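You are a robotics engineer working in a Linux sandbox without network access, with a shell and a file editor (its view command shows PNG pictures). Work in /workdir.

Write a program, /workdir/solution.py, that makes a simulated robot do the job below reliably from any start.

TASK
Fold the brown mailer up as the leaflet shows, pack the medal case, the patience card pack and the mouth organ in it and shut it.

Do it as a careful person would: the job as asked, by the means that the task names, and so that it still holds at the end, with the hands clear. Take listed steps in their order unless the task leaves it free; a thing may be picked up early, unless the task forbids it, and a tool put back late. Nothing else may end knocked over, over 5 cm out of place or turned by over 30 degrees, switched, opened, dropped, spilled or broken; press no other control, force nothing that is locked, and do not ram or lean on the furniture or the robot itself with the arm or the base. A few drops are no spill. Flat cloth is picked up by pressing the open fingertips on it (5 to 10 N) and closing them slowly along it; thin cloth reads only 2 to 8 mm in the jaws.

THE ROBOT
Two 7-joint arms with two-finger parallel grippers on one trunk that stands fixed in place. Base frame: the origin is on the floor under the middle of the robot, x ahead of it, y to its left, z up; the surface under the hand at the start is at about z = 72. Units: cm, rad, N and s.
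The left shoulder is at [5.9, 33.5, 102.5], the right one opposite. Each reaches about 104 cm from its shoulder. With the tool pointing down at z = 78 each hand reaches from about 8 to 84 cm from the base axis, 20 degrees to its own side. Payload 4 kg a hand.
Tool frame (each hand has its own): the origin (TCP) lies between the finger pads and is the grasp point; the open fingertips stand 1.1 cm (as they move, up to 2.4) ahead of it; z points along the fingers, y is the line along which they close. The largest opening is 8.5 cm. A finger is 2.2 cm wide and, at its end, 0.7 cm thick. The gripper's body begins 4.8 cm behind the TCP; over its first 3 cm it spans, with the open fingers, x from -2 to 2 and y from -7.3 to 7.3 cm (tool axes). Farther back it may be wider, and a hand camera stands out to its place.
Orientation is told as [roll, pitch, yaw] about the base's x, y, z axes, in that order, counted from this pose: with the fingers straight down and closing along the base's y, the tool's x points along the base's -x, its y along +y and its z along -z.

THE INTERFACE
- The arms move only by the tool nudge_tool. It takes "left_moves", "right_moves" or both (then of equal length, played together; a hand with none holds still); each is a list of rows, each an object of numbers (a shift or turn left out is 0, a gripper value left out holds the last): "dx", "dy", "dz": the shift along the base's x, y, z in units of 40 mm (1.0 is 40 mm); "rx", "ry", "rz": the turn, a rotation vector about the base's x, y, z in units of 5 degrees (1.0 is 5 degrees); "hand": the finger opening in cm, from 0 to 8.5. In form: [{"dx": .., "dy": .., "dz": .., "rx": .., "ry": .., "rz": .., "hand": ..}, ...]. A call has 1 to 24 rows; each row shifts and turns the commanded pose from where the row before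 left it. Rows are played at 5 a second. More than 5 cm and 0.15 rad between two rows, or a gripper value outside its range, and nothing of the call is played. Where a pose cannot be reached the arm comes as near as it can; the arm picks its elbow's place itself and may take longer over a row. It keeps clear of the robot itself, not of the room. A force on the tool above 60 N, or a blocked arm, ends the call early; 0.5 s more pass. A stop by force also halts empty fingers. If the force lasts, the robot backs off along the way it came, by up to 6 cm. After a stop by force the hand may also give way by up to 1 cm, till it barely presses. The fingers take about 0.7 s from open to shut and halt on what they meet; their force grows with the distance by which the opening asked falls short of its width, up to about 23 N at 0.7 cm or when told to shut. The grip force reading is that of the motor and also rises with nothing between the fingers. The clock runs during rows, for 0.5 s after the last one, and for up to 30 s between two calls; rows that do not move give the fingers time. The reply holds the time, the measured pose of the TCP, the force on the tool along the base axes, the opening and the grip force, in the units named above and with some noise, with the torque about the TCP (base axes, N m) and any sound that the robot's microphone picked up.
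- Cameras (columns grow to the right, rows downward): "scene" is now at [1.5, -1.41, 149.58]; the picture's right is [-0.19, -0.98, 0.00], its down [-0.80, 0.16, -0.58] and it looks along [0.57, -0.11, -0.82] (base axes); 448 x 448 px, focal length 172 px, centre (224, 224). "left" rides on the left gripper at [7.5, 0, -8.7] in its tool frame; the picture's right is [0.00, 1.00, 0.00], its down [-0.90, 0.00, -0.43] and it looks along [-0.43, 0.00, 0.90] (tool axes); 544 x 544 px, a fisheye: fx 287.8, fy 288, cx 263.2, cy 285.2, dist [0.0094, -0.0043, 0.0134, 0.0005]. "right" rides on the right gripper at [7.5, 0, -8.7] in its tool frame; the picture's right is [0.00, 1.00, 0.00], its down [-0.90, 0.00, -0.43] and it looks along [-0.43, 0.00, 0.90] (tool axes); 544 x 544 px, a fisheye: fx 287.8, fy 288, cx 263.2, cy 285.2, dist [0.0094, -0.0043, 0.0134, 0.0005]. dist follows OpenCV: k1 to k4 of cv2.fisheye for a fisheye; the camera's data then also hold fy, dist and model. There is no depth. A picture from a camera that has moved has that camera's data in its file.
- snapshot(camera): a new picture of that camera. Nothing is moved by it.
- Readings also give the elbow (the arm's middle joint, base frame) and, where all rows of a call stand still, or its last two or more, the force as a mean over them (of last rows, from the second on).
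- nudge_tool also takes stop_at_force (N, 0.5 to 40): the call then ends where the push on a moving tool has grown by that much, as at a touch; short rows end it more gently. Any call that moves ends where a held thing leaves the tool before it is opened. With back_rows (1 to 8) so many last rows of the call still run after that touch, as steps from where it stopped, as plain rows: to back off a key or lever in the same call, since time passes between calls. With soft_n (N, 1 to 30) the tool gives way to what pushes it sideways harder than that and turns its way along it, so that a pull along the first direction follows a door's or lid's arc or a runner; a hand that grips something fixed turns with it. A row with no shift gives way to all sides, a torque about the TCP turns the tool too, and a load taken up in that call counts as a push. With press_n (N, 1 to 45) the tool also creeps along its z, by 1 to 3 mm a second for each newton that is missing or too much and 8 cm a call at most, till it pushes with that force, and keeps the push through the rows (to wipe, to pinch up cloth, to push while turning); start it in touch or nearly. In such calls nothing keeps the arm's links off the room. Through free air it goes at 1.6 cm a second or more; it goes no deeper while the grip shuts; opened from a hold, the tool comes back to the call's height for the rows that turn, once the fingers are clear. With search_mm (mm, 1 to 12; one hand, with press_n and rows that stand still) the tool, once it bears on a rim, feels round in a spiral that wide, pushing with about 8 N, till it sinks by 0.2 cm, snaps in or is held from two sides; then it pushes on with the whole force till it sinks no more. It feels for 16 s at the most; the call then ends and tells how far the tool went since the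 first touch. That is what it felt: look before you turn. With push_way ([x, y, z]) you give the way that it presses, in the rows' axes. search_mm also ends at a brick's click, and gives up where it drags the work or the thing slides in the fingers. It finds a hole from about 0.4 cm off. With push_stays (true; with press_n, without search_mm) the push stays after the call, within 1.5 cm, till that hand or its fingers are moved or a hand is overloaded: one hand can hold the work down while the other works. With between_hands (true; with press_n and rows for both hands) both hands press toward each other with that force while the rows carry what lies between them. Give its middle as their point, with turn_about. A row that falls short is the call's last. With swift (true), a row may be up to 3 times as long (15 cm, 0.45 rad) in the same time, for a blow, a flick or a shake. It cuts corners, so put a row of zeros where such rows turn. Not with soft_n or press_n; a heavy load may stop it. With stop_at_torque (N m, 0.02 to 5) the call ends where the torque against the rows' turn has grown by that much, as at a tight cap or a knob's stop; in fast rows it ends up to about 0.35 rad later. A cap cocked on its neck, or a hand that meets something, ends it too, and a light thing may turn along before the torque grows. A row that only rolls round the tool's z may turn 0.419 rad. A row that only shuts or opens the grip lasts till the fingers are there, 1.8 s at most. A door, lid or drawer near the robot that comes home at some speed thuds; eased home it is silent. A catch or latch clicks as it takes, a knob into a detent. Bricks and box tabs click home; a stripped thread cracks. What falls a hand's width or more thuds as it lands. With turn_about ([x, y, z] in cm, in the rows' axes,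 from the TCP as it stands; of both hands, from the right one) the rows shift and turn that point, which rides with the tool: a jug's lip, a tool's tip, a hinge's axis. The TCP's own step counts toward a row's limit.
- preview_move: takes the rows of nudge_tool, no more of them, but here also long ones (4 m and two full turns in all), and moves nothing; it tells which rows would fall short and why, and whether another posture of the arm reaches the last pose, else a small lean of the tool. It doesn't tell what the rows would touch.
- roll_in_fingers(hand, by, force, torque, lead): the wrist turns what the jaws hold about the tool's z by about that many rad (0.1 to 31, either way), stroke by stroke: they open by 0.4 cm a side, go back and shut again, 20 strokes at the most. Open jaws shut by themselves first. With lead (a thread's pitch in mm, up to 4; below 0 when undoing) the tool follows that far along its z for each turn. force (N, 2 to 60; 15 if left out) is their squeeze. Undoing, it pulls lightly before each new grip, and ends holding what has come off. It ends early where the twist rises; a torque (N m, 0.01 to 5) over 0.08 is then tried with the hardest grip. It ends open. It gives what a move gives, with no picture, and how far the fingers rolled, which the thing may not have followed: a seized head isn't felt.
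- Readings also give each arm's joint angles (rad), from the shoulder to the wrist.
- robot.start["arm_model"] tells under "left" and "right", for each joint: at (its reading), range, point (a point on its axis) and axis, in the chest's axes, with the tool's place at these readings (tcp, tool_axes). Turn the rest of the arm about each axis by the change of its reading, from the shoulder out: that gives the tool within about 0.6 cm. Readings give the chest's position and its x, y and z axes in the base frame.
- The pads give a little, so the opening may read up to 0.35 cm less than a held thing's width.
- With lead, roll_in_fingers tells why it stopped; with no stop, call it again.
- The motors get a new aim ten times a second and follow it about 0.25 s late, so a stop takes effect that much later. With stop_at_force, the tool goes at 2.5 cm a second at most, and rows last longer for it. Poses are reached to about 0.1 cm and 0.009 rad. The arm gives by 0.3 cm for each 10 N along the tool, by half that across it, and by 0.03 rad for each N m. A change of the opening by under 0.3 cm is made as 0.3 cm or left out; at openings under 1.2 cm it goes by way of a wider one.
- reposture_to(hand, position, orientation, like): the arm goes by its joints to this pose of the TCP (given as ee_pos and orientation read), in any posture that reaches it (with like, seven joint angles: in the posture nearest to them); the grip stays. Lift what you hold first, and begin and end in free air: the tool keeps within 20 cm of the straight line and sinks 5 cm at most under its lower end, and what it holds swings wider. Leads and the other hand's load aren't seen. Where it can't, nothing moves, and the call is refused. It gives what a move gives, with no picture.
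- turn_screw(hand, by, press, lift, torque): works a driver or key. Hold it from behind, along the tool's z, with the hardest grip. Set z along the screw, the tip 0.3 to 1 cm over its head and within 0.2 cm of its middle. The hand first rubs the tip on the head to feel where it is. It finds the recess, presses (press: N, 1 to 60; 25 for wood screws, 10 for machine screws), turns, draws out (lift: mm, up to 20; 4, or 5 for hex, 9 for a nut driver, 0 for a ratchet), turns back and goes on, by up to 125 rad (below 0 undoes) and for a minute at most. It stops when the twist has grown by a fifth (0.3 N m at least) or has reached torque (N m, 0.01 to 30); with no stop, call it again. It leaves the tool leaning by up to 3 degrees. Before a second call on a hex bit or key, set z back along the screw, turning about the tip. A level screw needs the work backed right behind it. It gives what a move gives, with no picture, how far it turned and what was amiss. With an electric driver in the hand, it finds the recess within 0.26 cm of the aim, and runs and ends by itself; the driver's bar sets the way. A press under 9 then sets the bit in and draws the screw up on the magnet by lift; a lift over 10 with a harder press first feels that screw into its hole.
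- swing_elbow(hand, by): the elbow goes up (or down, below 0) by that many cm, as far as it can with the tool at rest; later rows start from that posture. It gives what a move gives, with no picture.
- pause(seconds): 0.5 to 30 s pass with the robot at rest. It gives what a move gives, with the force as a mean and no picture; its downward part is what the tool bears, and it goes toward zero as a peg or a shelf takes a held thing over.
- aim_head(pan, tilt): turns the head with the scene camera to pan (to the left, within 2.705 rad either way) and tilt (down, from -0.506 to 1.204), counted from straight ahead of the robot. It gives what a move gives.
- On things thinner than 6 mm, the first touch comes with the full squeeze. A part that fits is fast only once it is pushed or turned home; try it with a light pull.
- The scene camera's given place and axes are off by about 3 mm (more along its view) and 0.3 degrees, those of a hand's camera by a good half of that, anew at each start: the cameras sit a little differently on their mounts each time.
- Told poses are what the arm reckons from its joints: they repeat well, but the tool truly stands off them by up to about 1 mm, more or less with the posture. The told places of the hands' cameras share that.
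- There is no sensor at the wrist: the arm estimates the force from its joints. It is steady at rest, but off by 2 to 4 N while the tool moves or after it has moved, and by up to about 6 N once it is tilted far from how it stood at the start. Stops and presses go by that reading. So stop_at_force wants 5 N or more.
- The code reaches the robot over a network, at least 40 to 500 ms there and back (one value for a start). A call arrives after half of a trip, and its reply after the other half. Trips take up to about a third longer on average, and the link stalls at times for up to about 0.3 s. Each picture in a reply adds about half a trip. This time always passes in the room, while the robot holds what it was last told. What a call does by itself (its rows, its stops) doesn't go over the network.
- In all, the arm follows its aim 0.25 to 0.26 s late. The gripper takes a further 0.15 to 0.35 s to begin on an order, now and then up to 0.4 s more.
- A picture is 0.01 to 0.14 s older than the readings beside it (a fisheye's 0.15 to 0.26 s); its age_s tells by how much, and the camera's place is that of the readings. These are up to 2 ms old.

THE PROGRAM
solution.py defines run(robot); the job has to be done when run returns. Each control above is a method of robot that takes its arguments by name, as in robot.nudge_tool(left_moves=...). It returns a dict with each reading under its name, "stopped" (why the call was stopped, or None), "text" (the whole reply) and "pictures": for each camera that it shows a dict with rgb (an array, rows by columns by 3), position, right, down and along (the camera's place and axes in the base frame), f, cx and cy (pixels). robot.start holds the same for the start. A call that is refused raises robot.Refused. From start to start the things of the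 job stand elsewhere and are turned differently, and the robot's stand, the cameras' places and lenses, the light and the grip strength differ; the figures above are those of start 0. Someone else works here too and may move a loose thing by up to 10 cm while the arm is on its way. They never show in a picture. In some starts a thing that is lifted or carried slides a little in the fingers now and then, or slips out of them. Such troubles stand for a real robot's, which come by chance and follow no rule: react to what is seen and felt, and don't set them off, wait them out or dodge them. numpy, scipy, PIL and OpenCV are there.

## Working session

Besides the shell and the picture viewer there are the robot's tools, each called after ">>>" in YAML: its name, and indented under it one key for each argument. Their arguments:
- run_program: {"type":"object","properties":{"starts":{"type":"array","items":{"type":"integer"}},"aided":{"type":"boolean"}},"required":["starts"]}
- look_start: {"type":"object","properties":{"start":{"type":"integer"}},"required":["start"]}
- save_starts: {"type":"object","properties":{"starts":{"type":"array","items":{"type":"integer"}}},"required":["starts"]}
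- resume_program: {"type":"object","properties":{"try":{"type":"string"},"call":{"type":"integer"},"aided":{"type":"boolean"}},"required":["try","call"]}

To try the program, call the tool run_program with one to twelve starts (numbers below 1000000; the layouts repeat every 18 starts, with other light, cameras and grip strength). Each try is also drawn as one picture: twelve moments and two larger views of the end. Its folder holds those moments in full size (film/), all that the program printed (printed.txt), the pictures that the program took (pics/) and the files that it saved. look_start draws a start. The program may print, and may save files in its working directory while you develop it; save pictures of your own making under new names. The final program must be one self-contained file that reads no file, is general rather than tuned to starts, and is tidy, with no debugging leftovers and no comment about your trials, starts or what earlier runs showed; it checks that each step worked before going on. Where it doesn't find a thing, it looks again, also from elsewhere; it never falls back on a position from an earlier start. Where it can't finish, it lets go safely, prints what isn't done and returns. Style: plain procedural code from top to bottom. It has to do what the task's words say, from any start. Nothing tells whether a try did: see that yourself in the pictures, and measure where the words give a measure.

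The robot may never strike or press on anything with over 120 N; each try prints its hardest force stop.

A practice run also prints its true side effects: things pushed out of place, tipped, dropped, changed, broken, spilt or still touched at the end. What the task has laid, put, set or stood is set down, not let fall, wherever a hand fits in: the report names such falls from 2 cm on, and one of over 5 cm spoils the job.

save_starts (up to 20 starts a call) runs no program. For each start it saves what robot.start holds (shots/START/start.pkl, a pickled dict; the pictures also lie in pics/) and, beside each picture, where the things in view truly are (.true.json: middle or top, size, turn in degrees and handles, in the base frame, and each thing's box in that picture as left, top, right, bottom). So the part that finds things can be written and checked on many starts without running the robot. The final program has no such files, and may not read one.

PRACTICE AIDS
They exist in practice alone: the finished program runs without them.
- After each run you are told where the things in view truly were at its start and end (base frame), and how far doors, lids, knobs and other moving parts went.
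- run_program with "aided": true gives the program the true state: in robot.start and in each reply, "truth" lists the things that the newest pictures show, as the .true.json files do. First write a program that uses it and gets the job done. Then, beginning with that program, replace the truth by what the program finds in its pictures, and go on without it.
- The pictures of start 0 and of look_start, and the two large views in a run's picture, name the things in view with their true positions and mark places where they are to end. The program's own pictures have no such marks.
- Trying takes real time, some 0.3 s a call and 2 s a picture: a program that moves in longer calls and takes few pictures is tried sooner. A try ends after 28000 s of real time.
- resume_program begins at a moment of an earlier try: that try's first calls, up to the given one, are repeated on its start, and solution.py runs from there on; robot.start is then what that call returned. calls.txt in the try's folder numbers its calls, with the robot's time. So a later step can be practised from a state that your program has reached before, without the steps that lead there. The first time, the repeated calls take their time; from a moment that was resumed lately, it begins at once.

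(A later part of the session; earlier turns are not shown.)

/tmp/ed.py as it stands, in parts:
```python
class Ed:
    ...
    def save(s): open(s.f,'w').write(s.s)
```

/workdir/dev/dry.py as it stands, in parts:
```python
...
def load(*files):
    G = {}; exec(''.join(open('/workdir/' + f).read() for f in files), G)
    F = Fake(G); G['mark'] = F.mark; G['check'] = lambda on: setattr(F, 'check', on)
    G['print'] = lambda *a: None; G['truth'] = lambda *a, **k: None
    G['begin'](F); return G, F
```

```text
truly, at the start (base frame, cm): brown mailer middle [57.0, 36.0, 72.1], turned -100.0 degrees; medal case middle [65.7, -0.3, 74.0], turned 3.0 degrees; brown mailer inside top [57.4, 35.9, 72.3], turned -100.0 degrees; patience card pack middle [66.5, -10.1, 74.0], turned -11.0 degrees; mouth organ middle [65.9, -19.6, 74.1], turned 5.0 degrees; brown mailer front wall middle [47.6, 37.7, 72.1], turned to 0.0 degrees (shut 90.0, open 0.0); brown mailer left front ear middle [50.0, 49.6, 72.1], turned to -0.0 degrees (shut 90.0, open 0.0); brown mailer left outer wall middle [59.5, 49.2, 72.1], turned to -0.0 degrees (shut 90.0, open 0.0); brown mailer right front ear middle [45.5, 25.7, 72.1], turned to -0.0 degrees (shut 90.0, open 0.0); brown mailer left wall top middle [60.2, 53.2, 72.1], turned to 0.0 degrees (shut 90.0, open 0.0); brown mailer right outer wall middle [54.5, 22.7, 72.1], turned to -0.0 degrees (shut 90.0, open 0.0); brown mailer back wall middle [66.4, 34.2, 72.1], turned to -0.0 degrees (shut 90.0, open 0.0); brown mailer left back ear middle [68.5, 46.2, 72.1], turned to 0.0 degrees (shut 90.0, open 0.0); brown mailer left inner wall middle [60.9, 57.0, 72.1], turned to 0.0 degrees (shut 90.0, open 0.0); brown mailer right wall top middle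 [53.8, 18.8, 72.1], turned to 0.0 degrees (shut 90.0, open 0.0); yellow job board middle [66.0, -10.1, 72.6], turned -1.0 degrees
truly, at the end (base frame, cm): brown mailer left wall top middle [48.8, 29.3, 79.5], turned to 87.3 degrees (shut 90.0, open 0.0); brown mailer left outer wall middle [48.8, 29.7, 75.8], turned to 89.6 degrees (shut 90.0, open 0.0); brown mailer left lid wing middle [49.0, 28.3, 76.5], turned to 94.2 degrees (shut 90.0, open 0.0); brown mailer lid middle [48.9, 19.8, 79.3], turned to 90.9 degrees (shut 90.0, open 0.0); brown mailer front wall middle [42.9, 19.8, 75.8], turned to 89.2 degrees (shut 90.0, open 0.0); brown mailer back wall middle [54.7, 19.8, 75.8], turned to 91.0 degrees (shut 90.0, open 0.0); brown mailer right wall top middle [48.9, 10.3, 79.5], turned to 86.9 degrees (shut 90.0, open 0.0); brown mailer right inner wall middle [48.9, 10.7, 75.9], turned to 92.5 degrees (shut 90.0, open 0.0); brown mailer right outer wall middle [48.9, 10.0, 75.8], turned to 89.6 degrees (shut 90.0, open 0.0); yellow job board middle [66.0, -10.1, 72.6], turned -1.0 degrees
truly, parts that move: brown mailer front wall turns from 90 (shut) to 0 (open) degrees: 0 at the start, 0 to 155.9 on the way, 89.2 at the end; brown mailer left front ear turns from 90 (shut) to 0 (open) degrees: -0 at the start, -60.5 to 147.6 on the way, 89.5 at the end; brown mailer left outer wall turns from 90 (shut) to 0 (open) degrees: -0 at the start, -0.1 to 90 on the way, 89.6 at the end; brown mailer right front ear turns from 90 (shut) to 0 (open) degrees: -0 at the start, -60.5 to 148.2 on the way, 89.5 at the end; brown mailer left wall top turns from 90 (shut) to 0 (open) degrees: 0 at the start, 0 to 98.2 on the way, 87.3 at the end; brown mailer right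 outer wall turns from 90 (shut) to 0 (open) degrees: -0 at the start, -0 to 89.9 on the way, 89.6 at the end; brown mailer back wall turns from 90 (shut) to 0 (open) degrees: -0 at the start, -0 to 134.4 on the way, 91 at the end; brown mailer left back ear turns from 90 (shut) to 0 (open) degrees: 0 at the start, -0.4 to 142.5 on the way, 89.5 at the end
The mailer is folded, packed and shut.

start 44: the program ran to its end; ended at 586 s after 279 calls; force stops 0; side effects: none; picture: runs/065_start44/film.png
truly, at the start (base frame, cm): brown mailer middle [52.1, 16.7, 72.1], turned -113.0 degrees; medal case middle [55.5, -25.0, 74.0], turned 106.0 degrees; brown mailer inside top [52.5, 16.5, 72.3], turned -113.0 degrees; patience card pack middle [64.9, -22.1, 74.0], turned 92.0 degrees; mouth organ middle [74.3, -20.6, 74.1], turned 108.0 degrees; yellow job board middle [65.0, -22.5, 72.6], turned 102.0 degrees; brown mailer right inner wall middle [43.7, -3.0, 72.1], turned to 0.0 degrees (shut 90.0, open 0.0); brown mailer front wall middle [43.4, 20.4, 72.1], turned to 0.0 degrees (shut 90.0, open 0.0); brown mailer right lid wing middle [65.0, -1.3, 72.1], turned to 0.0 degrees (shut 90.0, open 0.0); brown mailer right back ear middle [56.0, 1.8, 72.1], turned to 0.0 degrees (shut 90.0, open 0.0); brown mailer left outer wall middle [57.5, 29.1, 72.1], turned to -0.0 degrees (shut 90.0, open 0.0); brown mailer right wall top middle [45.2, 0.6, 72.1], turned to 0.0 degrees (shut 90.0, open 0.0); brown mailer left front ear middle [48.3, 31.5, 72.1], turned to -0.0 degrees (shut 90.0, open 0.0); brown mailer back wall middle [60.9, 12.9, 72.1], turned to -0.0 degrees (shut 90.0, open 0.0); brown mailer left wall top middle [59.0,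 32.7, 72.1], turned to 0.0 degrees (shut 90.0, open 0.0); brown mailer left back ear middle [65.6, 24.1, 72.1], turned to 0.0 degrees (shut 90.0, open 0.0)
truly, at the end (base frame, cm): brown mailer left wall top middle [49.3, 29.7, 79.5], turned to 84.9 degrees (shut 90.0, open 0.0); brown mailer left outer wall middle [49.3, 30.1, 75.8], turned to 89.6 degrees (shut 90.0, open 0.0); brown mailer lid middle [49.2, 20.2, 79.2], turned to 91.3 degrees (shut 90.0, open 0.0); brown mailer front wall middle [43.2, 20.3, 75.8], turned to 89.3 degrees (shut 90.0, open 0.0); brown mailer right wall top middle [49.1, 10.7, 79.5], turned to 86.3 degrees (shut 90.0, open 0.0); brown mailer right inner wall middle [49.1, 11.1, 75.9], turned to 93.1 degrees (shut 90.0, open 0.0); brown mailer right outer wall middle [49.1, 10.3, 75.8], turned to 89.6 degrees (shut 90.0, open 0.0); yellow job board middle [65.0, -22.5, 72.6], turned 102.0 degrees
truly, parts that move: brown mailer right inner wall turns from 90 (shut) to 0 (open) degrees: 0 at the start, 0 to 109.8 on the way, 93.1 at the end; brown mailer front wall turns from 90 (shut) to 0 (open) degrees: 0 at the start, 0 to 155.6 on the way, 89.3 at the end; brown mailer right lid wing turns from 90 (shut) to 0 (open) degrees: 0 at the start, 0 to 168.5 on the way, 97.9 at the end; brown mailer right back ear turns from 90 (shut) to 0 (open) degrees: 0 at the start, -0.4 to 145.8 on the way, 89.5 at the end; brown mailer left outer wall turns from 90 (shut) to 0 (open) degrees: -0 at the start, -0.1 to 90.1 on the way, 89.6 at the end; brown mailer right wall top turns from 90 (shut) to 0 (open) degrees: 0 at the start, 0 to 99.1 on the way, 86.3 at the end; brown mailer left front ear turns from 90 (shut) to 0 (open) degrees: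 -0 at the start, -59.5 to 146.2 on the way, 89.5 at the end; brown mailer back wall turns from 90 (shut) to 0 (open) degrees: -0 at the start, -0 to 134.5 on the way, 91 at the end
The mailer is folded, packed and shut.

start 45: the program ran to its end; ended at 633 s after 279 calls; force stops 0; side effects: none; picture: runs/065_start45/film.png
truly, at the start (base frame, cm): brown mailer middle [56.6, 16.0, 72.1], turned -105.0 degrees; medal case middle [61.2, -18.1, 74.0], turned 77.0 degrees; brown mailer inside top [57.0, 15.9, 72.3], turned -105.0 degrees; patience card pack middle [70.9, -20.2, 74.0], turned 63.0 degrees; mouth organ middle [79.8, -23.5, 74.1], turned 79.0 degrees; brown mailer front wall middle [47.4, 18.4, 72.1], turned to 0.0 degrees (shut 90.0, open 0.0); brown mailer left front ear middle [50.6, 30.1, 72.1], turned to -0.0 degrees (shut 90.0, open 0.0); brown mailer left outer wall middle [60.0, 29.0, 72.1], turned to -0.0 degrees (shut 90.0, open 0.0); brown mailer right inner wall middle [51.1, -4.7, 72.1], turned to 0.0 degrees (shut 90.0, open 0.0); brown mailer left wall top middle [61.1, 32.9, 72.1], turned to 0.0 degrees (shut 90.0, open 0.0); yellow job board middle [70.7, -20.7, 72.6], turned 73.0 degrees; brown mailer right front ear middle [44.4, 6.6, 72.1], turned to -0.0 degrees (shut 90.0, open 0.0); brown mailer right wall top middle [52.1, -0.9, 72.1], turned to 0.0 degrees (shut 90.0, open 0.0); brown mailer left inner wall middle [62.1, 36.7, 72.1], turned to 0.0 degrees (shut 90.0, open 0.0); brown mailer back wall middle [65.8, 13.5, 72.1], turned to -0.0 degrees (shut 90.0, open 0.0); brown mailer left back ear middle [68.8, 25.3, 72.1], turned to 0.0 degrees (shut 90.0, open 0.0)
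truly, at the end (base frame, cm): brown mailer left wall top middle [48.6, 29.7, 79.5], turned to 89.3 degrees (shut 90.0, open 0.0); brown mailer left outer wall middle [48.6, 30.0, 75.8], turned to 89.6 degrees (shut 90.0, open 0.0); brown mailer left lid wing middle [48.7, 28.7, 76.5], turned to 93.8 degrees (shut 90.0, open 0.0); brown mailer lid middle [48.6, 20.2, 79.2], turned to 91.1 degrees (shut 90.0, open 0.0); brown mailer front wall middle [42.7, 20.2, 75.8], turned to 89.3 degrees (shut 90.0, open 0.0); brown mailer right wall top middle [48.6, 10.7, 79.5], turned to 86.2 degrees (shut 90.0, open 0.0); brown mailer right inner wall middle [48.6, 11.0, 75.9], turned to 93.2 degrees (shut 90.0, open 0.0); brown mailer right outer wall middle [48.6, 10.3, 75.8], turned to 89.6 degrees (shut 90.0, open 0.0); yellow job board middle [70.7, -20.7, 72.6], turned 73.0 degrees
truly, parts that move: brown mailer front wall turns from 90 (shut) to 0 (open) degrees: 0 at the start, 0 to 157.2 on the way, 89.3 at the end; brown mailer left front ear turns from 90 (shut) to 0 (open) degrees: -0 at the start, -64.7 to 147.4 on the way, 89.5 at the end; brown mailer left outer wall turns from 90 (shut) to 0 (open) degrees: -0 at the start, -0.1 to 90 on the way, 89.6 at the end; brown mailer right inner wall turns from 90 (shut) to 0 (open) degrees: 0 at the start, 0 to 109.7 on the way, 93.2 at the end; brown mailer left wall top turns from 90 (shut) to 0 (open) degrees: 0 at the start, 0 to 98.9 on the way, 89.3 at the end; brown mailer right front ear turns from 90 (shut) to 0 (open) degrees: -0 at the start, -64.7 to 145.7 on the way, 89.5 at the end; brown mailer right wall top turns from 90 (shut) to 0 (open) degrees: 0 at the start, 0 to 98.8 on the way, 86.2 at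 the end; brown mailer left inner wall turns from 90 (shut) to 0 (open) degrees: 0 at the start, 0 to 108.6 on the way, 90.1 at the end
The mailer is folded, packed and shut.

start 46: the program ran to its end; ended at 602 s after 287 calls; force stops 0; side effects: none; picture: runs/065_start46/film.png
truly, at the start (base frame, cm): brown mailer middle [57.8, 9.6, 72.1], turned -71.0 degrees; medal case middle [61.2, -31.9, 74.0], turned 115.0 degrees; brown mailer inside top [58.2, 9.7, 72.3], turned -71.0 degrees; patience card pack middle [70.1, -27.6, 74.0], turned 101.0 degrees; mouth organ middle [79.1, -24.7, 74.1], turned 117.0 degrees; brown mailer left outer wall middle [53.5, 22.4, 72.1], turned to -0.0 degrees (shut 90.0, open 0.0); brown mailer left front ear middle [45.0, 18.0, 72.1], turned to -0.0 degrees (shut 90.0, open 0.0); brown mailer left wall top middle [52.2, 26.1, 72.1], turned to 0.0 degrees (shut 90.0, open 0.0); brown mailer front wall middle [48.8, 6.5, 72.1], turned to 0.0 degrees (shut 90.0, open 0.0); brown mailer left inner wall middle [50.9, 29.8, 72.1], turned to 0.0 degrees (shut 90.0, open 0.0); brown mailer left back ear middle [62.8, 24.1, 72.1], turned to 0.0 degrees (shut 90.0, open 0.0); brown mailer back wall middle [66.9, 12.7, 72.1], turned to -0.0 degrees (shut 90.0, open 0.0); brown mailer left lid wing middle [72.1, 26.5, 72.1], turned to 0.0 degrees (shut 90.0, open 0.0); brown mailer right front ear middle [52.9, -5.0, 72.1], turned to -0.0 degrees (shut 90.0, open 0.0); brown mailer right outer wall middle [62.2, -3.2, 72.1], turned to -0.0 degrees (shut 90.0, open 0.0); brown mailer lid middle [75.8, 15.7, 72.1], turned to -0.0 degrees (shut 90.0, open 0.0)
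truly, at the end (base frame, cm): brown mailer left wall top middle [48.7, 29.5, 79.5], turned to 88.3 degrees (shut 90.0, open 0.0); brown mailer left outer wall middle [48.7, 29.9, 75.8], turned to 89.6 degrees (shut 90.0, open 0.0); brown mailer left lid wing middle [48.8, 28.5, 76.5], turned to 94.2 degrees (shut 90.0, open 0.0); brown mailer lid middle [48.8, 20.0, 79.2], turned to 91.3 degrees (shut 90.0, open 0.0); brown mailer front wall middle [42.8, 20.0, 75.8], turned to 89.3 degrees (shut 90.0, open 0.0); brown mailer back wall middle [54.6, 20.1, 75.8], turned to 91.0 degrees (shut 90.0, open 0.0); brown mailer right wall top middle [48.8, 10.5, 79.5], turned to 86.6 degrees (shut 90.0, open 0.0); brown mailer right inner wall middle [48.8, 10.9, 75.9], turned to 92.8 degrees (shut 90.0, open 0.0); brown mailer right outer wall middle [48.8, 10.2, 75.8], turned to 89.6 degrees (shut 90.0, open 0.0); yellow job board middle [70.2, -28.1, 72.6], turned 111.0 degrees
truly, parts that move: brown mailer left outer wall turns from 90 (shut) to 0 (open) degrees: -0 at the start, -0.1 to 90 on the way, 89.6 at the end; brown mailer left front ear turns from 90 (shut) to 0 (open) degrees: -0 at the start, -64.7 to 146.9 on the way, 89.5 at the end; brown mailer left wall top turns from 90 (shut) to 0 (open) degrees: 0 at the start, 0 to 98.4 on the way, 88.3 at the end; brown mailer front wall turns from 90 (shut) to 0 (open) degrees: 0 at the start, 0 to 157.2 on the way, 89.3 at the end; brown mailer left inner wall turns from 90 (shut) to 0 (open) degrees: 0 at the start, 0 to 110.4 on the way, 91.1 at the end; brown mailer left back ear turns from 90 (shut) to 0 (open) degrees: 0 at the start, -0.4 to 142.4 on the way, 89.5 at the end; brown mailer back wall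 turns from 90 (shut) to 0 (open) degrees: -0 at the start, -0 to 134.4 on the way, 91 at the end; brown mailer left lid wing turns from 90 (shut) to 0 (open) degrees: 0 at the start, -0.2 to 163.1 on the way, 94.2 at the end
The mailer is folded, packed and shut.

start 47: the program ran to its end; ended at 616 s after 279 calls; force stops 0; side effects: none; picture: runs/065_start47/film.png
truly, at the start (base frame, cm): brown mailer middle [59.6, 22.3, 72.1], turned -76.0 degrees; medal case middle [50.8, -24.0, 74.0], turned 66.0 degrees; brown mailer inside top [60.0, 22.4, 72.3], turned -76.0 degrees; patience card pack middle [59.8, -27.9, 74.0], turned 52.0 degrees; mouth organ middle [67.9, -32.9, 74.1], turned 68.0 degrees; yellow job board middle [59.6, -28.3, 72.6], turned 62.0 degrees; brown mailer front wall middle [50.4, 20.0, 72.1], turned to 0.0 degrees (shut 90.0, open 0.0); brown mailer right front ear middle [53.4, 8.2, 72.1], turned to -0.0 degrees (shut 90.0, open 0.0); brown mailer left front ear middle [47.5, 31.8, 72.1], turned to -0.0 degrees (shut 90.0, open 0.0); brown mailer right outer wall middle [62.9, 9.2, 72.1], turned to -0.0 degrees (shut 90.0, open 0.0); brown mailer left outer wall middle [56.3, 35.4, 72.1], turned to -0.0 degrees (shut 90.0, open 0.0); brown mailer right wall top middle [63.9, 5.3, 72.1], turned to 0.0 degrees (shut 90.0, open 0.0); brown mailer left wall top middle [55.4, 39.3, 72.1], turned to 0.0 degrees (shut 90.0, open 0.0); brown mailer right inner wall middle [64.8, 1.5, 72.1], turned to 0.0 degrees (shut 90.0, open 0.0); brown mailer back wall middle [68.9, 24.6, 72.1], turned to -0.0 degrees (shut 90.0, open 0.0); brown mailer right back ear middle [71.7, 12.8, 72.1], turned to 0.0 degrees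 (shut 90.0, open 0.0)
truly, at the end (base frame, cm): brown mailer left wall top middle [48.4, 29.6, 79.5], turned to 87.5 degrees (shut 90.0, open 0.0); brown mailer left outer wall middle [48.4, 30.0, 75.8], turned to 89.6 degrees (shut 90.0, open 0.0); brown mailer left lid wing middle [48.6, 28.5, 76.6], turned to 95.7 degrees (shut 90.0, open 0.0); brown mailer lid middle [48.7, 20.1, 79.3], turned to 90.7 degrees (shut 90.0, open 0.0); brown mailer front wall middle [42.7, 20.0, 75.8], turned to 89.3 degrees (shut 90.0, open 0.0); brown mailer back wall middle [54.5, 20.3, 75.8], turned to 91.0 degrees (shut 90.0, open 0.0); brown mailer right wall top middle [48.9, 10.6, 79.5], turned to 85.6 degrees (shut 90.0, open 0.0); brown mailer right inner wall middle [48.9, 11.0, 75.9], turned to 93.8 degrees (shut 90.0, open 0.0); brown mailer right outer wall middle [48.9, 10.3, 75.8], turned to 89.6 degrees (shut 90.0, open 0.0); yellow job board middle [59.6, -28.3, 72.6], turned 62.0 degrees
truly, parts that move: brown mailer front wall turns from 90 (shut) to 0 (open) degrees: 0 at the start, 0 to 154.4 on the way, 89.3 at the end; brown mailer right front ear turns from 90 (shut) to 0 (open) degrees: -0 at the start, -55.4 to 145.6 on the way, 89.5 at the end; brown mailer left front ear turns from 90 (shut) to 0 (open) degrees: -0 at the start, -55.4 to 145.5 on the way, 89.5 at the end; brown mailer right outer wall turns from 90 (shut) to 0 (open) degrees: -0 at the start, -0 to 90.2 on the way, 89.6 at the end; brown mailer left outer wall turns from 90 (shut) to 0 (open) degrees: -0 at the start, -0.1 to 90 on the way, 89.6 at the end; brown mailer right wall top turns from 90 (shut) to 0 (open) degrees: 0 at the start, 0 to 99.4 on the way, 85.6 at the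 end; brown mailer left wall top turns from 90 (shut) to 0 (open) degrees: 0 at the start, 0 to 98.4 on the way, 87.5 at the end; brown mailer right inner wall turns from 90 (shut) to 0 (open) degrees: 0 at the start, 0 to 107.9 on the way, 93.8 at the end
The mailer is folded, packed and shut.

start 48: the program ran to its end; ended at 607 s after 279 calls; force stops 0; side effects: none; picture: runs/065_start48/film.png
truly, at the start (base frame, cm): brown mailer middle [60.1, 23.2, 72.1], turned -67.0 degrees; medal case middle [62.0, -8.2, 74.0], turned -1.0 degrees; brown mailer inside top [60.4, 23.4, 72.3], turned -67.0 degrees; patience card pack middle [62.1, -18.0, 74.0], turned -15.0 degrees; mouth organ middle [60.9, -27.5, 74.1], turned 1.0 degrees; brown mailer front wall middle [51.3, 19.4, 72.1], turned to 0.0 degrees (shut 90.0, open 0.0); yellow job board middle [61.6, -18.0, 72.6], turned -5.0 degrees; brown mailer left front ear middle [46.6, 30.6, 72.1], turned to -0.0 degrees (shut 90.0, open 0.0); brown mailer right front ear middle [56.3, 8.3, 72.1], turned to -0.0 degrees (shut 90.0, open 0.0); brown mailer left outer wall middle [54.7, 35.6, 72.1], turned to -0.0 degrees (shut 90.0, open 0.0); brown mailer right outer wall middle [65.4, 10.8, 72.1], turned to -0.0 degrees (shut 90.0, open 0.0); brown mailer left wall top middle [53.1, 39.2, 72.1], turned to 0.0 degrees (shut 90.0, open 0.0); brown mailer back wall middle [68.8, 27.0, 72.1], turned to -0.0 degrees (shut 90.0, open 0.0); brown mailer right wall top middle [67.0, 7.2, 72.1], turned to 0.0 degrees (shut 90.0, open 0.0); brown mailer left back ear middle [63.9, 38.1, 72.1], turned to 0.0 degrees (shut 90.0, open 0.0); brown mailer left inner wall middle [51.6, 42.8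, 72.1], turned to 0.0 degrees (shut 90.0, open 0.0)
truly, at the end (base frame, cm): brown mailer left wall top middle [48.5, 29.7, 79.5], turned to 88.2 degrees (shut 90.0, open 0.0); brown mailer left outer wall middle [48.5, 30.1, 75.8], turned to 89.6 degrees (shut 90.0, open 0.0); brown mailer left lid wing middle [48.7, 28.7, 76.5], turned to 93.8 degrees (shut 90.0, open 0.0); brown mailer lid middle [48.6, 20.2, 79.2], turned to 91.3 degrees (shut 90.0, open 0.0); brown mailer front wall middle [42.6, 20.2, 75.8], turned to 89.3 degrees (shut 90.0, open 0.0); brown mailer back wall middle [54.4, 20.2, 75.8], turned to 91.0 degrees (shut 90.0, open 0.0); brown mailer right wall top middle [48.7, 10.7, 79.5], turned to 87.6 degrees (shut 90.0, open 0.0); brown mailer right inner wall middle [48.7, 11.1, 75.9], turned to 91.9 degrees (shut 90.0, open 0.0); brown mailer right outer wall middle [48.7, 10.3, 75.8], turned to 89.6 degrees (shut 90.0, open 0.0); yellow job board middle [61.6, -18.0, 72.6], turned -5.0 degrees
truly, parts that move: brown mailer front wall turns from 90 (shut) to 0 (open) degrees: 0 at the start, 0 to 158.4 on the way, 89.3 at the end; brown mailer left front ear turns from 90 (shut) to 0 (open) degrees: -0 at the start, -68.8 to 146.9 on the way, 89.5 at the end; brown mailer right front ear turns from 90 (shut) to 0 (open) degrees: -0 at the start, -68.8 to 147.2 on the way, 89.5 at the end; brown mailer left outer wall turns from 90 (shut) to 0 (open) degrees: -0 at the start, -0.1 to 89.9 on the way, 89.6 at the end; brown mailer right outer wall turns from 90 (shut) to 0 (open) degrees: -0 at the start, -0 to 90 on the way, 89.6 at the end; brown mailer left wall top turns from 90 (shut) to 0 (open) degrees: 0 at the start, 0 to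 98.6 on the way, 88.2 at the end; brown mailer back wall turns from 90 (shut) to 0 (open) degrees: -0 at the start, -0 to 134.4 on the way, 91 at the end; brown mailer right wall top turns from 90 (shut) to 0 (open) degrees: 0 at the start, 0 to 98.6 on the way, 87.6 at the end
The mailer is folded, packed and shut.

start 49: the program ran to its end; ended at 643 s after 307 calls; force stops 0; side effects: none; picture: runs/065_start49/film.png
truly, at the start (base frame, cm): brown mailer middle [62.0, 27.9, 72.1], turned -90.0 degrees; medal case middle [68.6, -22.4, 74.0], turned -147.0 degrees; brown mailer inside top [62.4, 27.9, 72.3], turned -90.0 degrees; patience card pack middle [63.1, -14.3, 74.0], turned -161.0 degrees; mouth organ middle [59.0, -5.7, 74.1], turned -145.0 degrees; yellow job board middle [63.6, -14.0, 72.6], turned -151.0 degrees; brown mailer front wall middle [52.5, 27.9, 72.1], turned to 0.0 degrees (shut 90.0, open 0.0); brown mailer left front ear middle [52.7, 40.0, 72.1], turned to -0.0 degrees (shut 90.0, open 0.0); brown mailer right front ear middle [52.6, 15.8, 72.1], turned to -0.0 degrees (shut 90.0, open 0.0); brown mailer left outer wall middle [62.1, 41.4, 72.1], turned to -0.0 degrees (shut 90.0, open 0.0); brown mailer right outer wall middle [62.0, 14.4, 72.1], turned to -0.0 degrees (shut 90.0, open 0.0); brown mailer left wall top middle [62.1, 45.4, 72.1], turned to 0.0 degrees (shut 90.0, open 0.0); brown mailer back wall middle [71.6, 27.9, 72.1], turned to -0.0 degrees (shut 90.0, open 0.0); brown mailer right wall top middle [62.0, 10.4, 72.1], turned to 0.0 degrees (shut 90.0, open 0.0); brown mailer left back ear middle [71.5, 40.0, 72.1], turned to 0.0 degrees (shut 90.0, open 0.0); brown mailer left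 inner wall middle [62.1, 49.3, 72.1], turned to 0.0 degrees (shut 90.0, open 0.0)
truly, at the end (base frame, cm): brown mailer left wall top middle [49.0, 29.7, 79.5], turned to 84.8 degrees (shut 90.0, open 0.0); brown mailer left outer wall middle [49.0, 30.1, 75.8], turned to 89.6 degrees (shut 90.0, open 0.0); brown mailer lid middle [49.0, 20.2, 79.2], turned to 91.3 degrees (shut 90.0, open 0.0); brown mailer front wall middle [43.1, 20.2, 75.8], turned to 89.3 degrees (shut 90.0, open 0.0); brown mailer right wall top middle [49.1, 10.7, 79.5], turned to 86.5 degrees (shut 90.0, open 0.0); brown mailer right inner wall middle [49.1, 11.1, 75.9], turned to 92.9 degrees (shut 90.0, open 0.0); brown mailer right outer wall middle [49.1, 10.3, 75.8], turned to 89.6 degrees (shut 90.0, open 0.0); yellow job board middle [63.6, -14.0, 72.6], turned -151.0 degrees
truly, parts that move: brown mailer front wall turns from 90 (shut) to 0 (open) degrees: 0 at the start, 0 to 155.5 on the way, 89.3 at the end; brown mailer left front ear turns from 90 (shut) to 0 (open) degrees: -0 at the start, -59.2 to 146.8 on the way, 89.5 at the end; brown mailer right front ear turns from 90 (shut) to 0 (open) degrees: -0 at the start, -59.2 to 147.4 on the way, 89.5 at the end; brown mailer left outer wall turns from 90 (shut) to 0 (open) degrees: -0 at the start, -0.1 to 90.2 on the way, 89.6 at the end; brown mailer right outer wall turns from 90 (shut) to 0 (open) degrees: -0 at the start, -0 to 90.2 on the way, 89.6 at the end; brown mailer left wall top turns from 90 (shut) to 0 (open) degrees: 0 at the start, 0 to 99.1 on the way, 84.8 at the end; brown mailer back wall turns from 90 (shut) to 0 (open) degrees: -0 at the start, -0 to 134.5 on the way, 91 at the end; brown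 mailer right wall top turns from 90 (shut) to 0 (open) degrees: 0 at the start, 0 to 99.4 on the way, 86.5 at the end
Try 1 failed: the medal case has slipped from the fingers.
The mailer is folded, packed and shut.

start 50: the program ran to its end; ended at 691 s after 332 calls; force stops 0; side effects: none; picture: runs/065_start50/film.png
truly, at the start (base frame, cm): brown mailer middle [56.9, 26.2, 72.1], turned -123.0 degrees; medal case middle [73.8, -26.6, 74.0], turned -91.0 degrees; brown mailer inside top [57.3, 26.0, 72.3], turned -123.0 degrees; patience card pack middle [63.9, -26.5, 74.0], turned -105.0 degrees; mouth organ middle [54.5, -25.1, 74.1], turned -89.0 degrees; yellow job board middle [64.0, -26.0, 72.6], turned -95.0 degrees; brown mailer right outer wall middle [49.7, 14.8, 72.1], turned to -0.0 degrees (shut 90.0, open 0.0); brown mailer right wall top middle [47.5, 11.4, 72.1], turned to 0.0 degrees (shut 90.0, open 0.0); brown mailer right back ear middle [58.3, 10.9, 72.1], turned to 0.0 degrees (shut 90.0, open 0.0); brown mailer right front ear middle [42.5, 21.0, 72.1], turned to -0.0 degrees (shut 90.0, open 0.0); brown mailer right inner wall middle [45.4, 8.1, 72.1], turned to 0.0 degrees (shut 90.0, open 0.0); brown mailer back wall middle [65.0, 21.0, 72.1], turned to -0.0 degrees (shut 90.0, open 0.0); brown mailer front wall middle [48.9, 31.3, 72.1], turned to 0.0 degrees (shut 90.0, open 0.0); brown mailer right lid wing middle [66.7, 6.4, 72.1], turned to 0.0 degrees (shut 90.0, open 0.0); brown mailer lid middle [72.9, 16.0, 72.1], turned to -0.0 degrees (shut 90.0, open 0.0); brown mailer left outer wall middle [64.2, 37.6, 72.1], turned to -0.0 degrees (shut 90.0, open 0.0)
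truly, at the end (base frame, cm): brown mailer left wall top middle [48.0, 29.7, 79.5], turned to 89.3 degrees (shut 90.0, open 0.0); brown mailer left outer wall middle [48.0, 30.0, 75.8], turned to 89.6 degrees (shut 90.0, open 0.0); brown mailer left lid wing middle [48.1, 28.7, 76.5], turned to 94.0 degrees (shut 90.0, open 0.0); brown mailer lid middle [48.2, 20.2, 79.2], turned to 91.3 degrees (shut 90.0, open 0.0); brown mailer front wall middle [42.2, 20.0, 75.8], turned to 89.3 degrees (shut 90.0, open 0.0); brown mailer right wall top middle [48.4, 10.7, 79.5], turned to 85.9 degrees (shut 90.0, open 0.0); brown mailer right inner wall middle [48.4, 11.0, 75.9], turned to 93.5 degrees (shut 90.0, open 0.0); brown mailer right outer wall middle [48.4, 10.3, 75.8], turned to 89.6 degrees (shut 90.0, open 0.0); yellow job board middle [64.0, -26.0, 72.6], turned -95.0 degrees
truly, parts that move: brown mailer right outer wall turns from 90 (shut) to 0 (open) degrees: -0 at the start, -0 to 90 on the way, 89.6 at the end; brown mailer right wall top turns from 90 (shut) to 0 (open) degrees: 0 at the start, 0 to 98.9 on the way, 85.9 at the end; brown mailer right back ear turns from 90 (shut) to 0 (open) degrees: 0 at the start, -0.3 to 147.8 on the way, 89.5 at the end; brown mailer right front ear turns from 90 (shut) to 0 (open) degrees: -0 at the start, -66 to 151.1 on the way, 89.5 at the end; brown mailer right inner wall turns from 90 (shut) to 0 (open) degrees: 0 at the start, 0 to 108.6 on the way, 93.5 at the end; brown mailer back wall turns from 90 (shut) to 0 (open) degrees: -0 at the start, -0 to 134.4 on the way, 91 at the end; brown mailer front wall turns from 90 (shut) to 0 (open) degrees: 0 at the start, 0 to 157.6 on the way, 89.3 at the end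; brown mailer right lid wing turns from 90 (shut) to 0 (open) degrees: 0 at the start, 0 to 167.1 on the way, 96.5 at the end
Try 1 failed: the mailer has moved.
The mailer is folded, packed and shut.

start 51: the program ran to its end; ended at 580 s after 280 calls; force stops 0; side effects: none; picture: runs/065_start51/film.png
truly, at the start (base frame, cm): brown mailer middle [60.6, 25.7, 72.1], turned -106.0 degrees; medal case middle [55.4, -21.7, 74.0], turned 125.0 degrees; brown mailer inside top [61.0, 25.6, 72.3], turned -106.0 degrees; patience card pack middle [63.3, -15.9, 74.0], turned 111.0 degrees; mouth organ middle [71.7, -11.4, 74.1], turned 127.0 degrees; brown mailer front wall middle [51.5, 28.3, 72.1], turned to 0.0 degrees (shut 90.0, open 0.0); brown mailer left front ear middle [54.8, 40.0, 72.1], turned to -0.0 degrees (shut 90.0, open 0.0); yellow job board middle [63.6, -16.3, 72.6], turned 121.0 degrees; brown mailer right front ear middle [48.3, 16.6, 72.1], turned to -0.0 degrees (shut 90.0, open 0.0); brown mailer left outer wall middle [64.3, 38.7, 72.1], turned to -0.0 degrees (shut 90.0, open 0.0); brown mailer left wall top middle [65.4, 42.6, 72.1], turned to 0.0 degrees (shut 90.0, open 0.0); brown mailer right outer wall middle [57.0, 12.7, 72.1], turned to -0.0 degrees (shut 90.0, open 0.0); brown mailer back wall middle [69.8, 23.2, 72.1], turned to -0.0 degrees (shut 90.0, open 0.0); brown mailer right inner wall middle [54.9, 5.1, 72.1], turned to 0.0 degrees (shut 90.0, open 0.0); brown mailer left inner wall middle [66.4, 46.4, 72.1], turned to 0.0 degrees (shut 90.0, open 0.0); brown mailer left back ear middle [73.0, 34.9, 72.1], turned to 0.0 degrees (shut 90.0, open 0.0)
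truly, at the end (base frame, cm): brown mailer left wall top middle [48.4, 29.7, 79.5], turned to 89.0 degrees (shut 90.0, open 0.0); brown mailer left outer wall middle [48.4, 30.1, 75.8], turned to 89.6 degrees (shut 90.0, open 0.0); brown mailer left lid wing middle [48.5, 28.8, 76.7], turned to 93.0 degrees (shut 90.0, open 0.0); brown mailer lid middle [48.5, 20.2, 79.4], turned to 89.6 degrees (shut 90.0, open 0.0); brown mailer front wall middle [42.5, 20.2, 75.8], turned to 89.3 degrees (shut 90.0, open 0.0); brown mailer back wall middle [54.3, 20.2, 75.8], turned to 91.0 degrees (shut 90.0, open 0.0); brown mailer right wall top middle [48.5, 10.7, 79.5], turned to 88.3 degrees (shut 90.0, open 0.0); brown mailer right inner wall middle [48.5, 11.1, 75.9], turned to 91.1 degrees (shut 90.0, open 0.0); brown mailer right outer wall middle [48.5, 10.4, 75.8], turned to 89.6 degrees (shut 90.0, open 0.0); yellow job board middle [63.6, -16.3, 72.6], turned 121.0 degrees
truly, parts that move: brown mailer front wall turns from 90 (shut) to 0 (open) degrees: 0 at the start, 0 to 153.3 on the way, 89.3 at the end; brown mailer left front ear turns from 90 (shut) to 0 (open) degrees: -0 at the start, -51.5 to 146.8 on the way, 89.5 at the end; brown mailer right front ear turns from 90 (shut) to 0 (open) degrees: -0 at the start, -51.5 to 149.7 on the way, 89.5 at the end; brown mailer left outer wall turns from 90 (shut) to 0 (open) degrees: -0 at the start, -0.1 to 90.1 on the way, 89.6 at the end; brown mailer left wall top turns from 90 (shut) to 0 (open) degrees: 0 at the start, 0 to 99.1 on the way, 89 at the end; brown mailer right outer wall turns from 90 (shut) to 0 (open) degrees: -0 at the start, -0 to 90.3 on the way, 89.6 at the end; brown mailer back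 wall turns from 90 (shut) to 0 (open) degrees: -0 at the start, -0 to 134.4 on the way, 91 at the end; brown mailer right inner wall turns from 90 (shut) to 0 (open) degrees: 0 at the start, 0 to 108.5 on the way, 91.1 at the end
The mailer is folded, packed and shut.
```

```bash
cd /workdir; ls runs/065_start51/film runs/065_start51/pics | tr '\n' ' '; tail -30 runs/065_start51/calls.txt | cut -c1-120
```

```text
runs/065_start51/film: 00_0s.png 01_58s.png 02_75s.png 03_113s.png 04_145s.png 05_173s.png 06_223s.png 07_266s.png 08_332s.png 09_420s.png 10_494s.png 11_580s.png  runs/065_start51/pics: 000_left.json 000_left.png 000_right.json 000_right.png 000_scene.json 000_scene.png 007_left.json 007_left.png 008_right.json 008_right.png 012_left.json 012_left.png 013_right.json 013_right.png 025_left.json 025_left.png 026_right.json 026_right.png 040_left.json 040_left.png 041_right.json 041_right.png 050_left.json 050_left.png 051_right.json 051_right.png 064_left.json 064_left.png 065_right.json 065_right.png 076_left.json 076_left.png 077_right.json 077_right.png 086_left.json 086_left.png 087_right.json 087_right.png 098_left.json 098_left.png 099_right.json 099_right.png 107_left.json 107_left.png 108_right.json 108_right.png 117_left.json 117_left.png 118_right.json 118_right.png 134_left.json 134_left.png 135_right.json 135_right.png 144_left.json 144_left.png 145_right.json 145_right.png 152_left.json 152_left.png 153_right.json 153_right.png 168_left.json 168_left.png 169_right.json 169_right.png 179_left.json 179_left.png 180_right.json 180_right.png 186_right.json 186_right.png 190_right.json 190_right.png 196_left.json 196_left.png 197_right.json 197_right.png 200_left.json 200_left.png 201_right.json 201_right.png 209_left.json 209_left.png 210_right.json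 210_right.png 214_right.json 214_right.png 217_right.json 217_right.png 224_left.json 224_left.png 225_right.json 225_right.png 228_left.json 228_left.png 229_right.json 229_right.png 236_left.json 236_left.png 237_right.json 237_right.png 242_right.json 242_right.png 245_right.json 245_right.png 251_left.json 251_left.png 252_right.json 252_right.png 255_left.json 255_left.png 256_right.json 256_right.png 264_left.json 264_left.png 265_right.json 265_right.png 269_left.json 269_left.png 270_right.json 270_right.png 279_left.json 279_left.png 280_right.json 280_right.png 287_left.json 287_left.png 288_right.json 288_right.png 298_left.json 298_left.png 299_right.json 299_right.png 307_left.json 307_left.png 308_right.json 308_right.png 318_left.json 318_left.png 319_right.json 319_right.png 251 520.4 s snapshot
252 523.7 s nudge_tool
253 524.9 s nudge_tool
254 528.7 s nudge_tool
255 530.3 s nudge_tool
256 534.1 s nudge_tool
257 537.6 s nudge_tool
258 542.2 s pause
259 543.7 s nudge_tool
260 544.8 s pause
261 544.9 s snapshot
262 545.2 s snapshot
263 548.2 s nudge_tool
264 549.8 s nudge_tool
265 550.9 s nudge_tool
266 553.6 s nudge_tool
267 556.1 s reposture_to
268 557.2 s pause
269 557.4 s snapshot
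270 557.6 s snapshot
271 562.2 s nudge_tool
272 567.1 s nudge_tool
273 568.6 s nudge_tool
274 570.3 s nudge_tool
275 572.3 s nudge_tool
276 574.6 s nudge_tool
277 578.2 s pause
278 579.4 s pause
279 579.5 s snapshot
280 579.7 s snapshot
```

View /workdir/runs/065_start51/film.png

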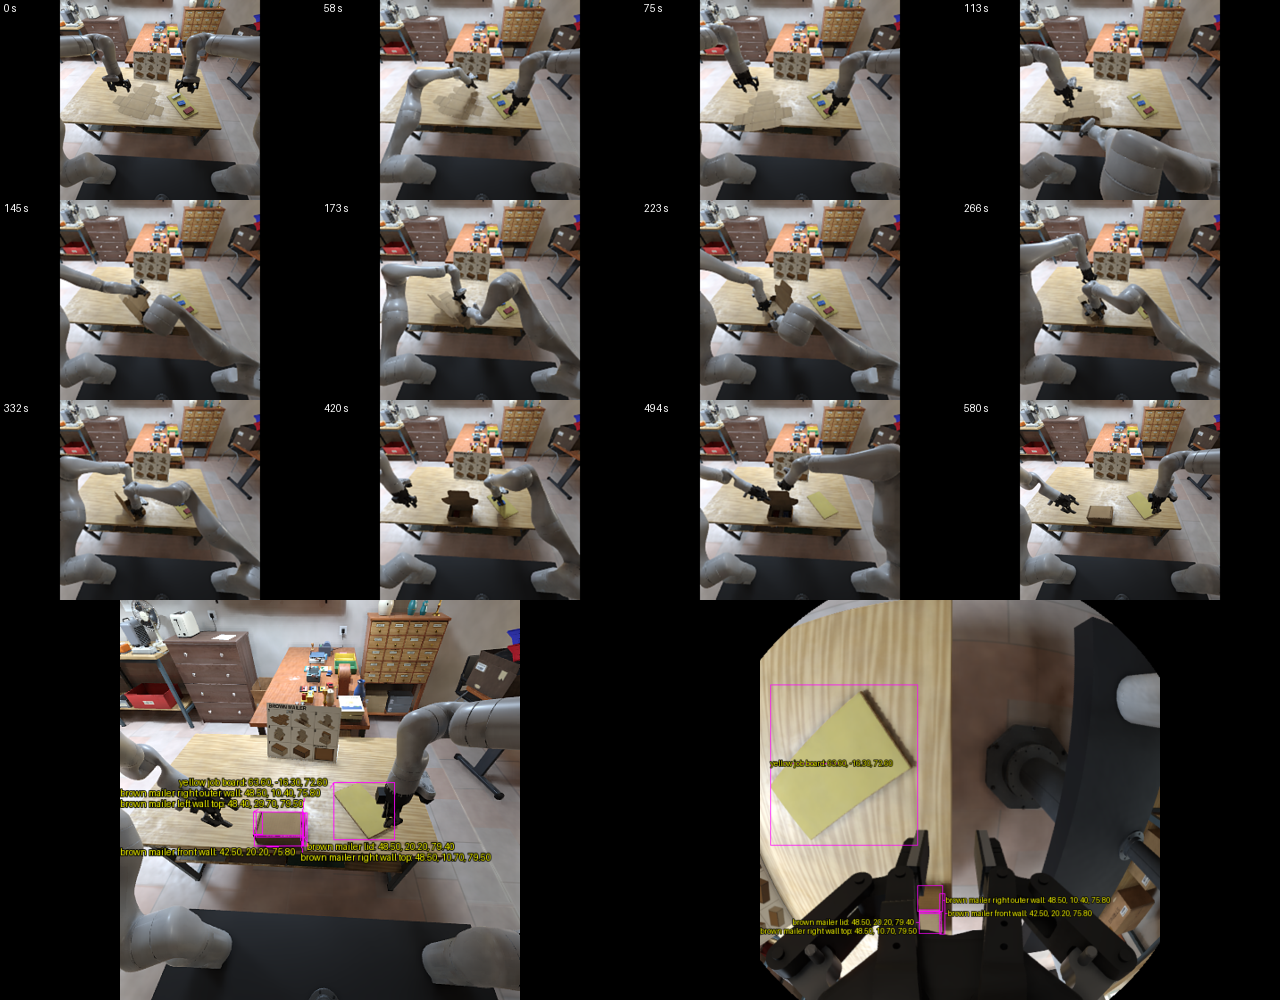

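```bash
cd /workdir; cat > dev/verify.py <<'E'
import sys,glob,re,json,numpy as np
from PIL import Image,ImageDraw
tag=sys.argv[1]
ds=sorted(glob.glob(f'/workdir/runs/{tag}_start*'),key=lambda d:int(d.split('start')[-1]))
def sheet(ims,name,cols=4):
    w,h=ims[0].size; W=Image.new('RGB',(w*cols,h*((len(ims)+cols-1)//cols)))
    for i,im in enumerate(ims): W.paste(im,(i%cols*w,i//cols*h))
    W.save(name)
ins,ends=[],[]
for d in ds:
    rs=sorted(glob.glob(d+'/pics/*_right.json')); ls=sorted(glob.glob(d+'/pics/*_left.png'))
    # last right picture taken from over the open mailer
    c=[]
    for f in rs:
        j=json.load(open(f)); p=j['position']
        if 15<p[1]<25 and p[2]<102 and j['along'][2]<-0.5: c.append((f,p,j['along']))
    best=[x for x in c if abs(x[1][1]-20)<1.5 and abs(x[2][1])<0.1]
    f=best[-1][0].replace('.json','.png')
    im=Image.open(f).convert('RGB').crop((90,80,440,430)); im=im.point(lambda v:int(255*(v/255)**0.7)); ImageDraw.Draw(im).text((3,3),d.split('_')[-1]+' '+f[-13:-10],fill='yellow'); ins.append(im)
    a=Image.open(ls[-1]).convert('RGB').crop((150,150,380,380)).resize((175*2,175*2)).crop((0,50,350,280))
    b=Image.open(sorted(glob.glob(d+'/film/*'))[-1]).convert('RGB'); s=b.size[0]/448
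    b=b.crop([int(v*s) for v in (125,220,245,290)]).resize((350,204),Image.LANCZOS)
    im=Image.new('RGB',(350,434)); im.paste(a,(0,0)); im.paste(b,(0,230)); im=im.point(lambda v:int(255*(v/255)**0.8)); ImageDraw.Draw(im).text((3,3),d.split('_')[-1],fill='red'); ends.append(im)
sheet(ins,f'/tmp/in_{tag}.png'); sheet(ends,f'/tmp/end_{tag}.png')
E
python3 dev/verify.py 065
```

```text
(no output)
```

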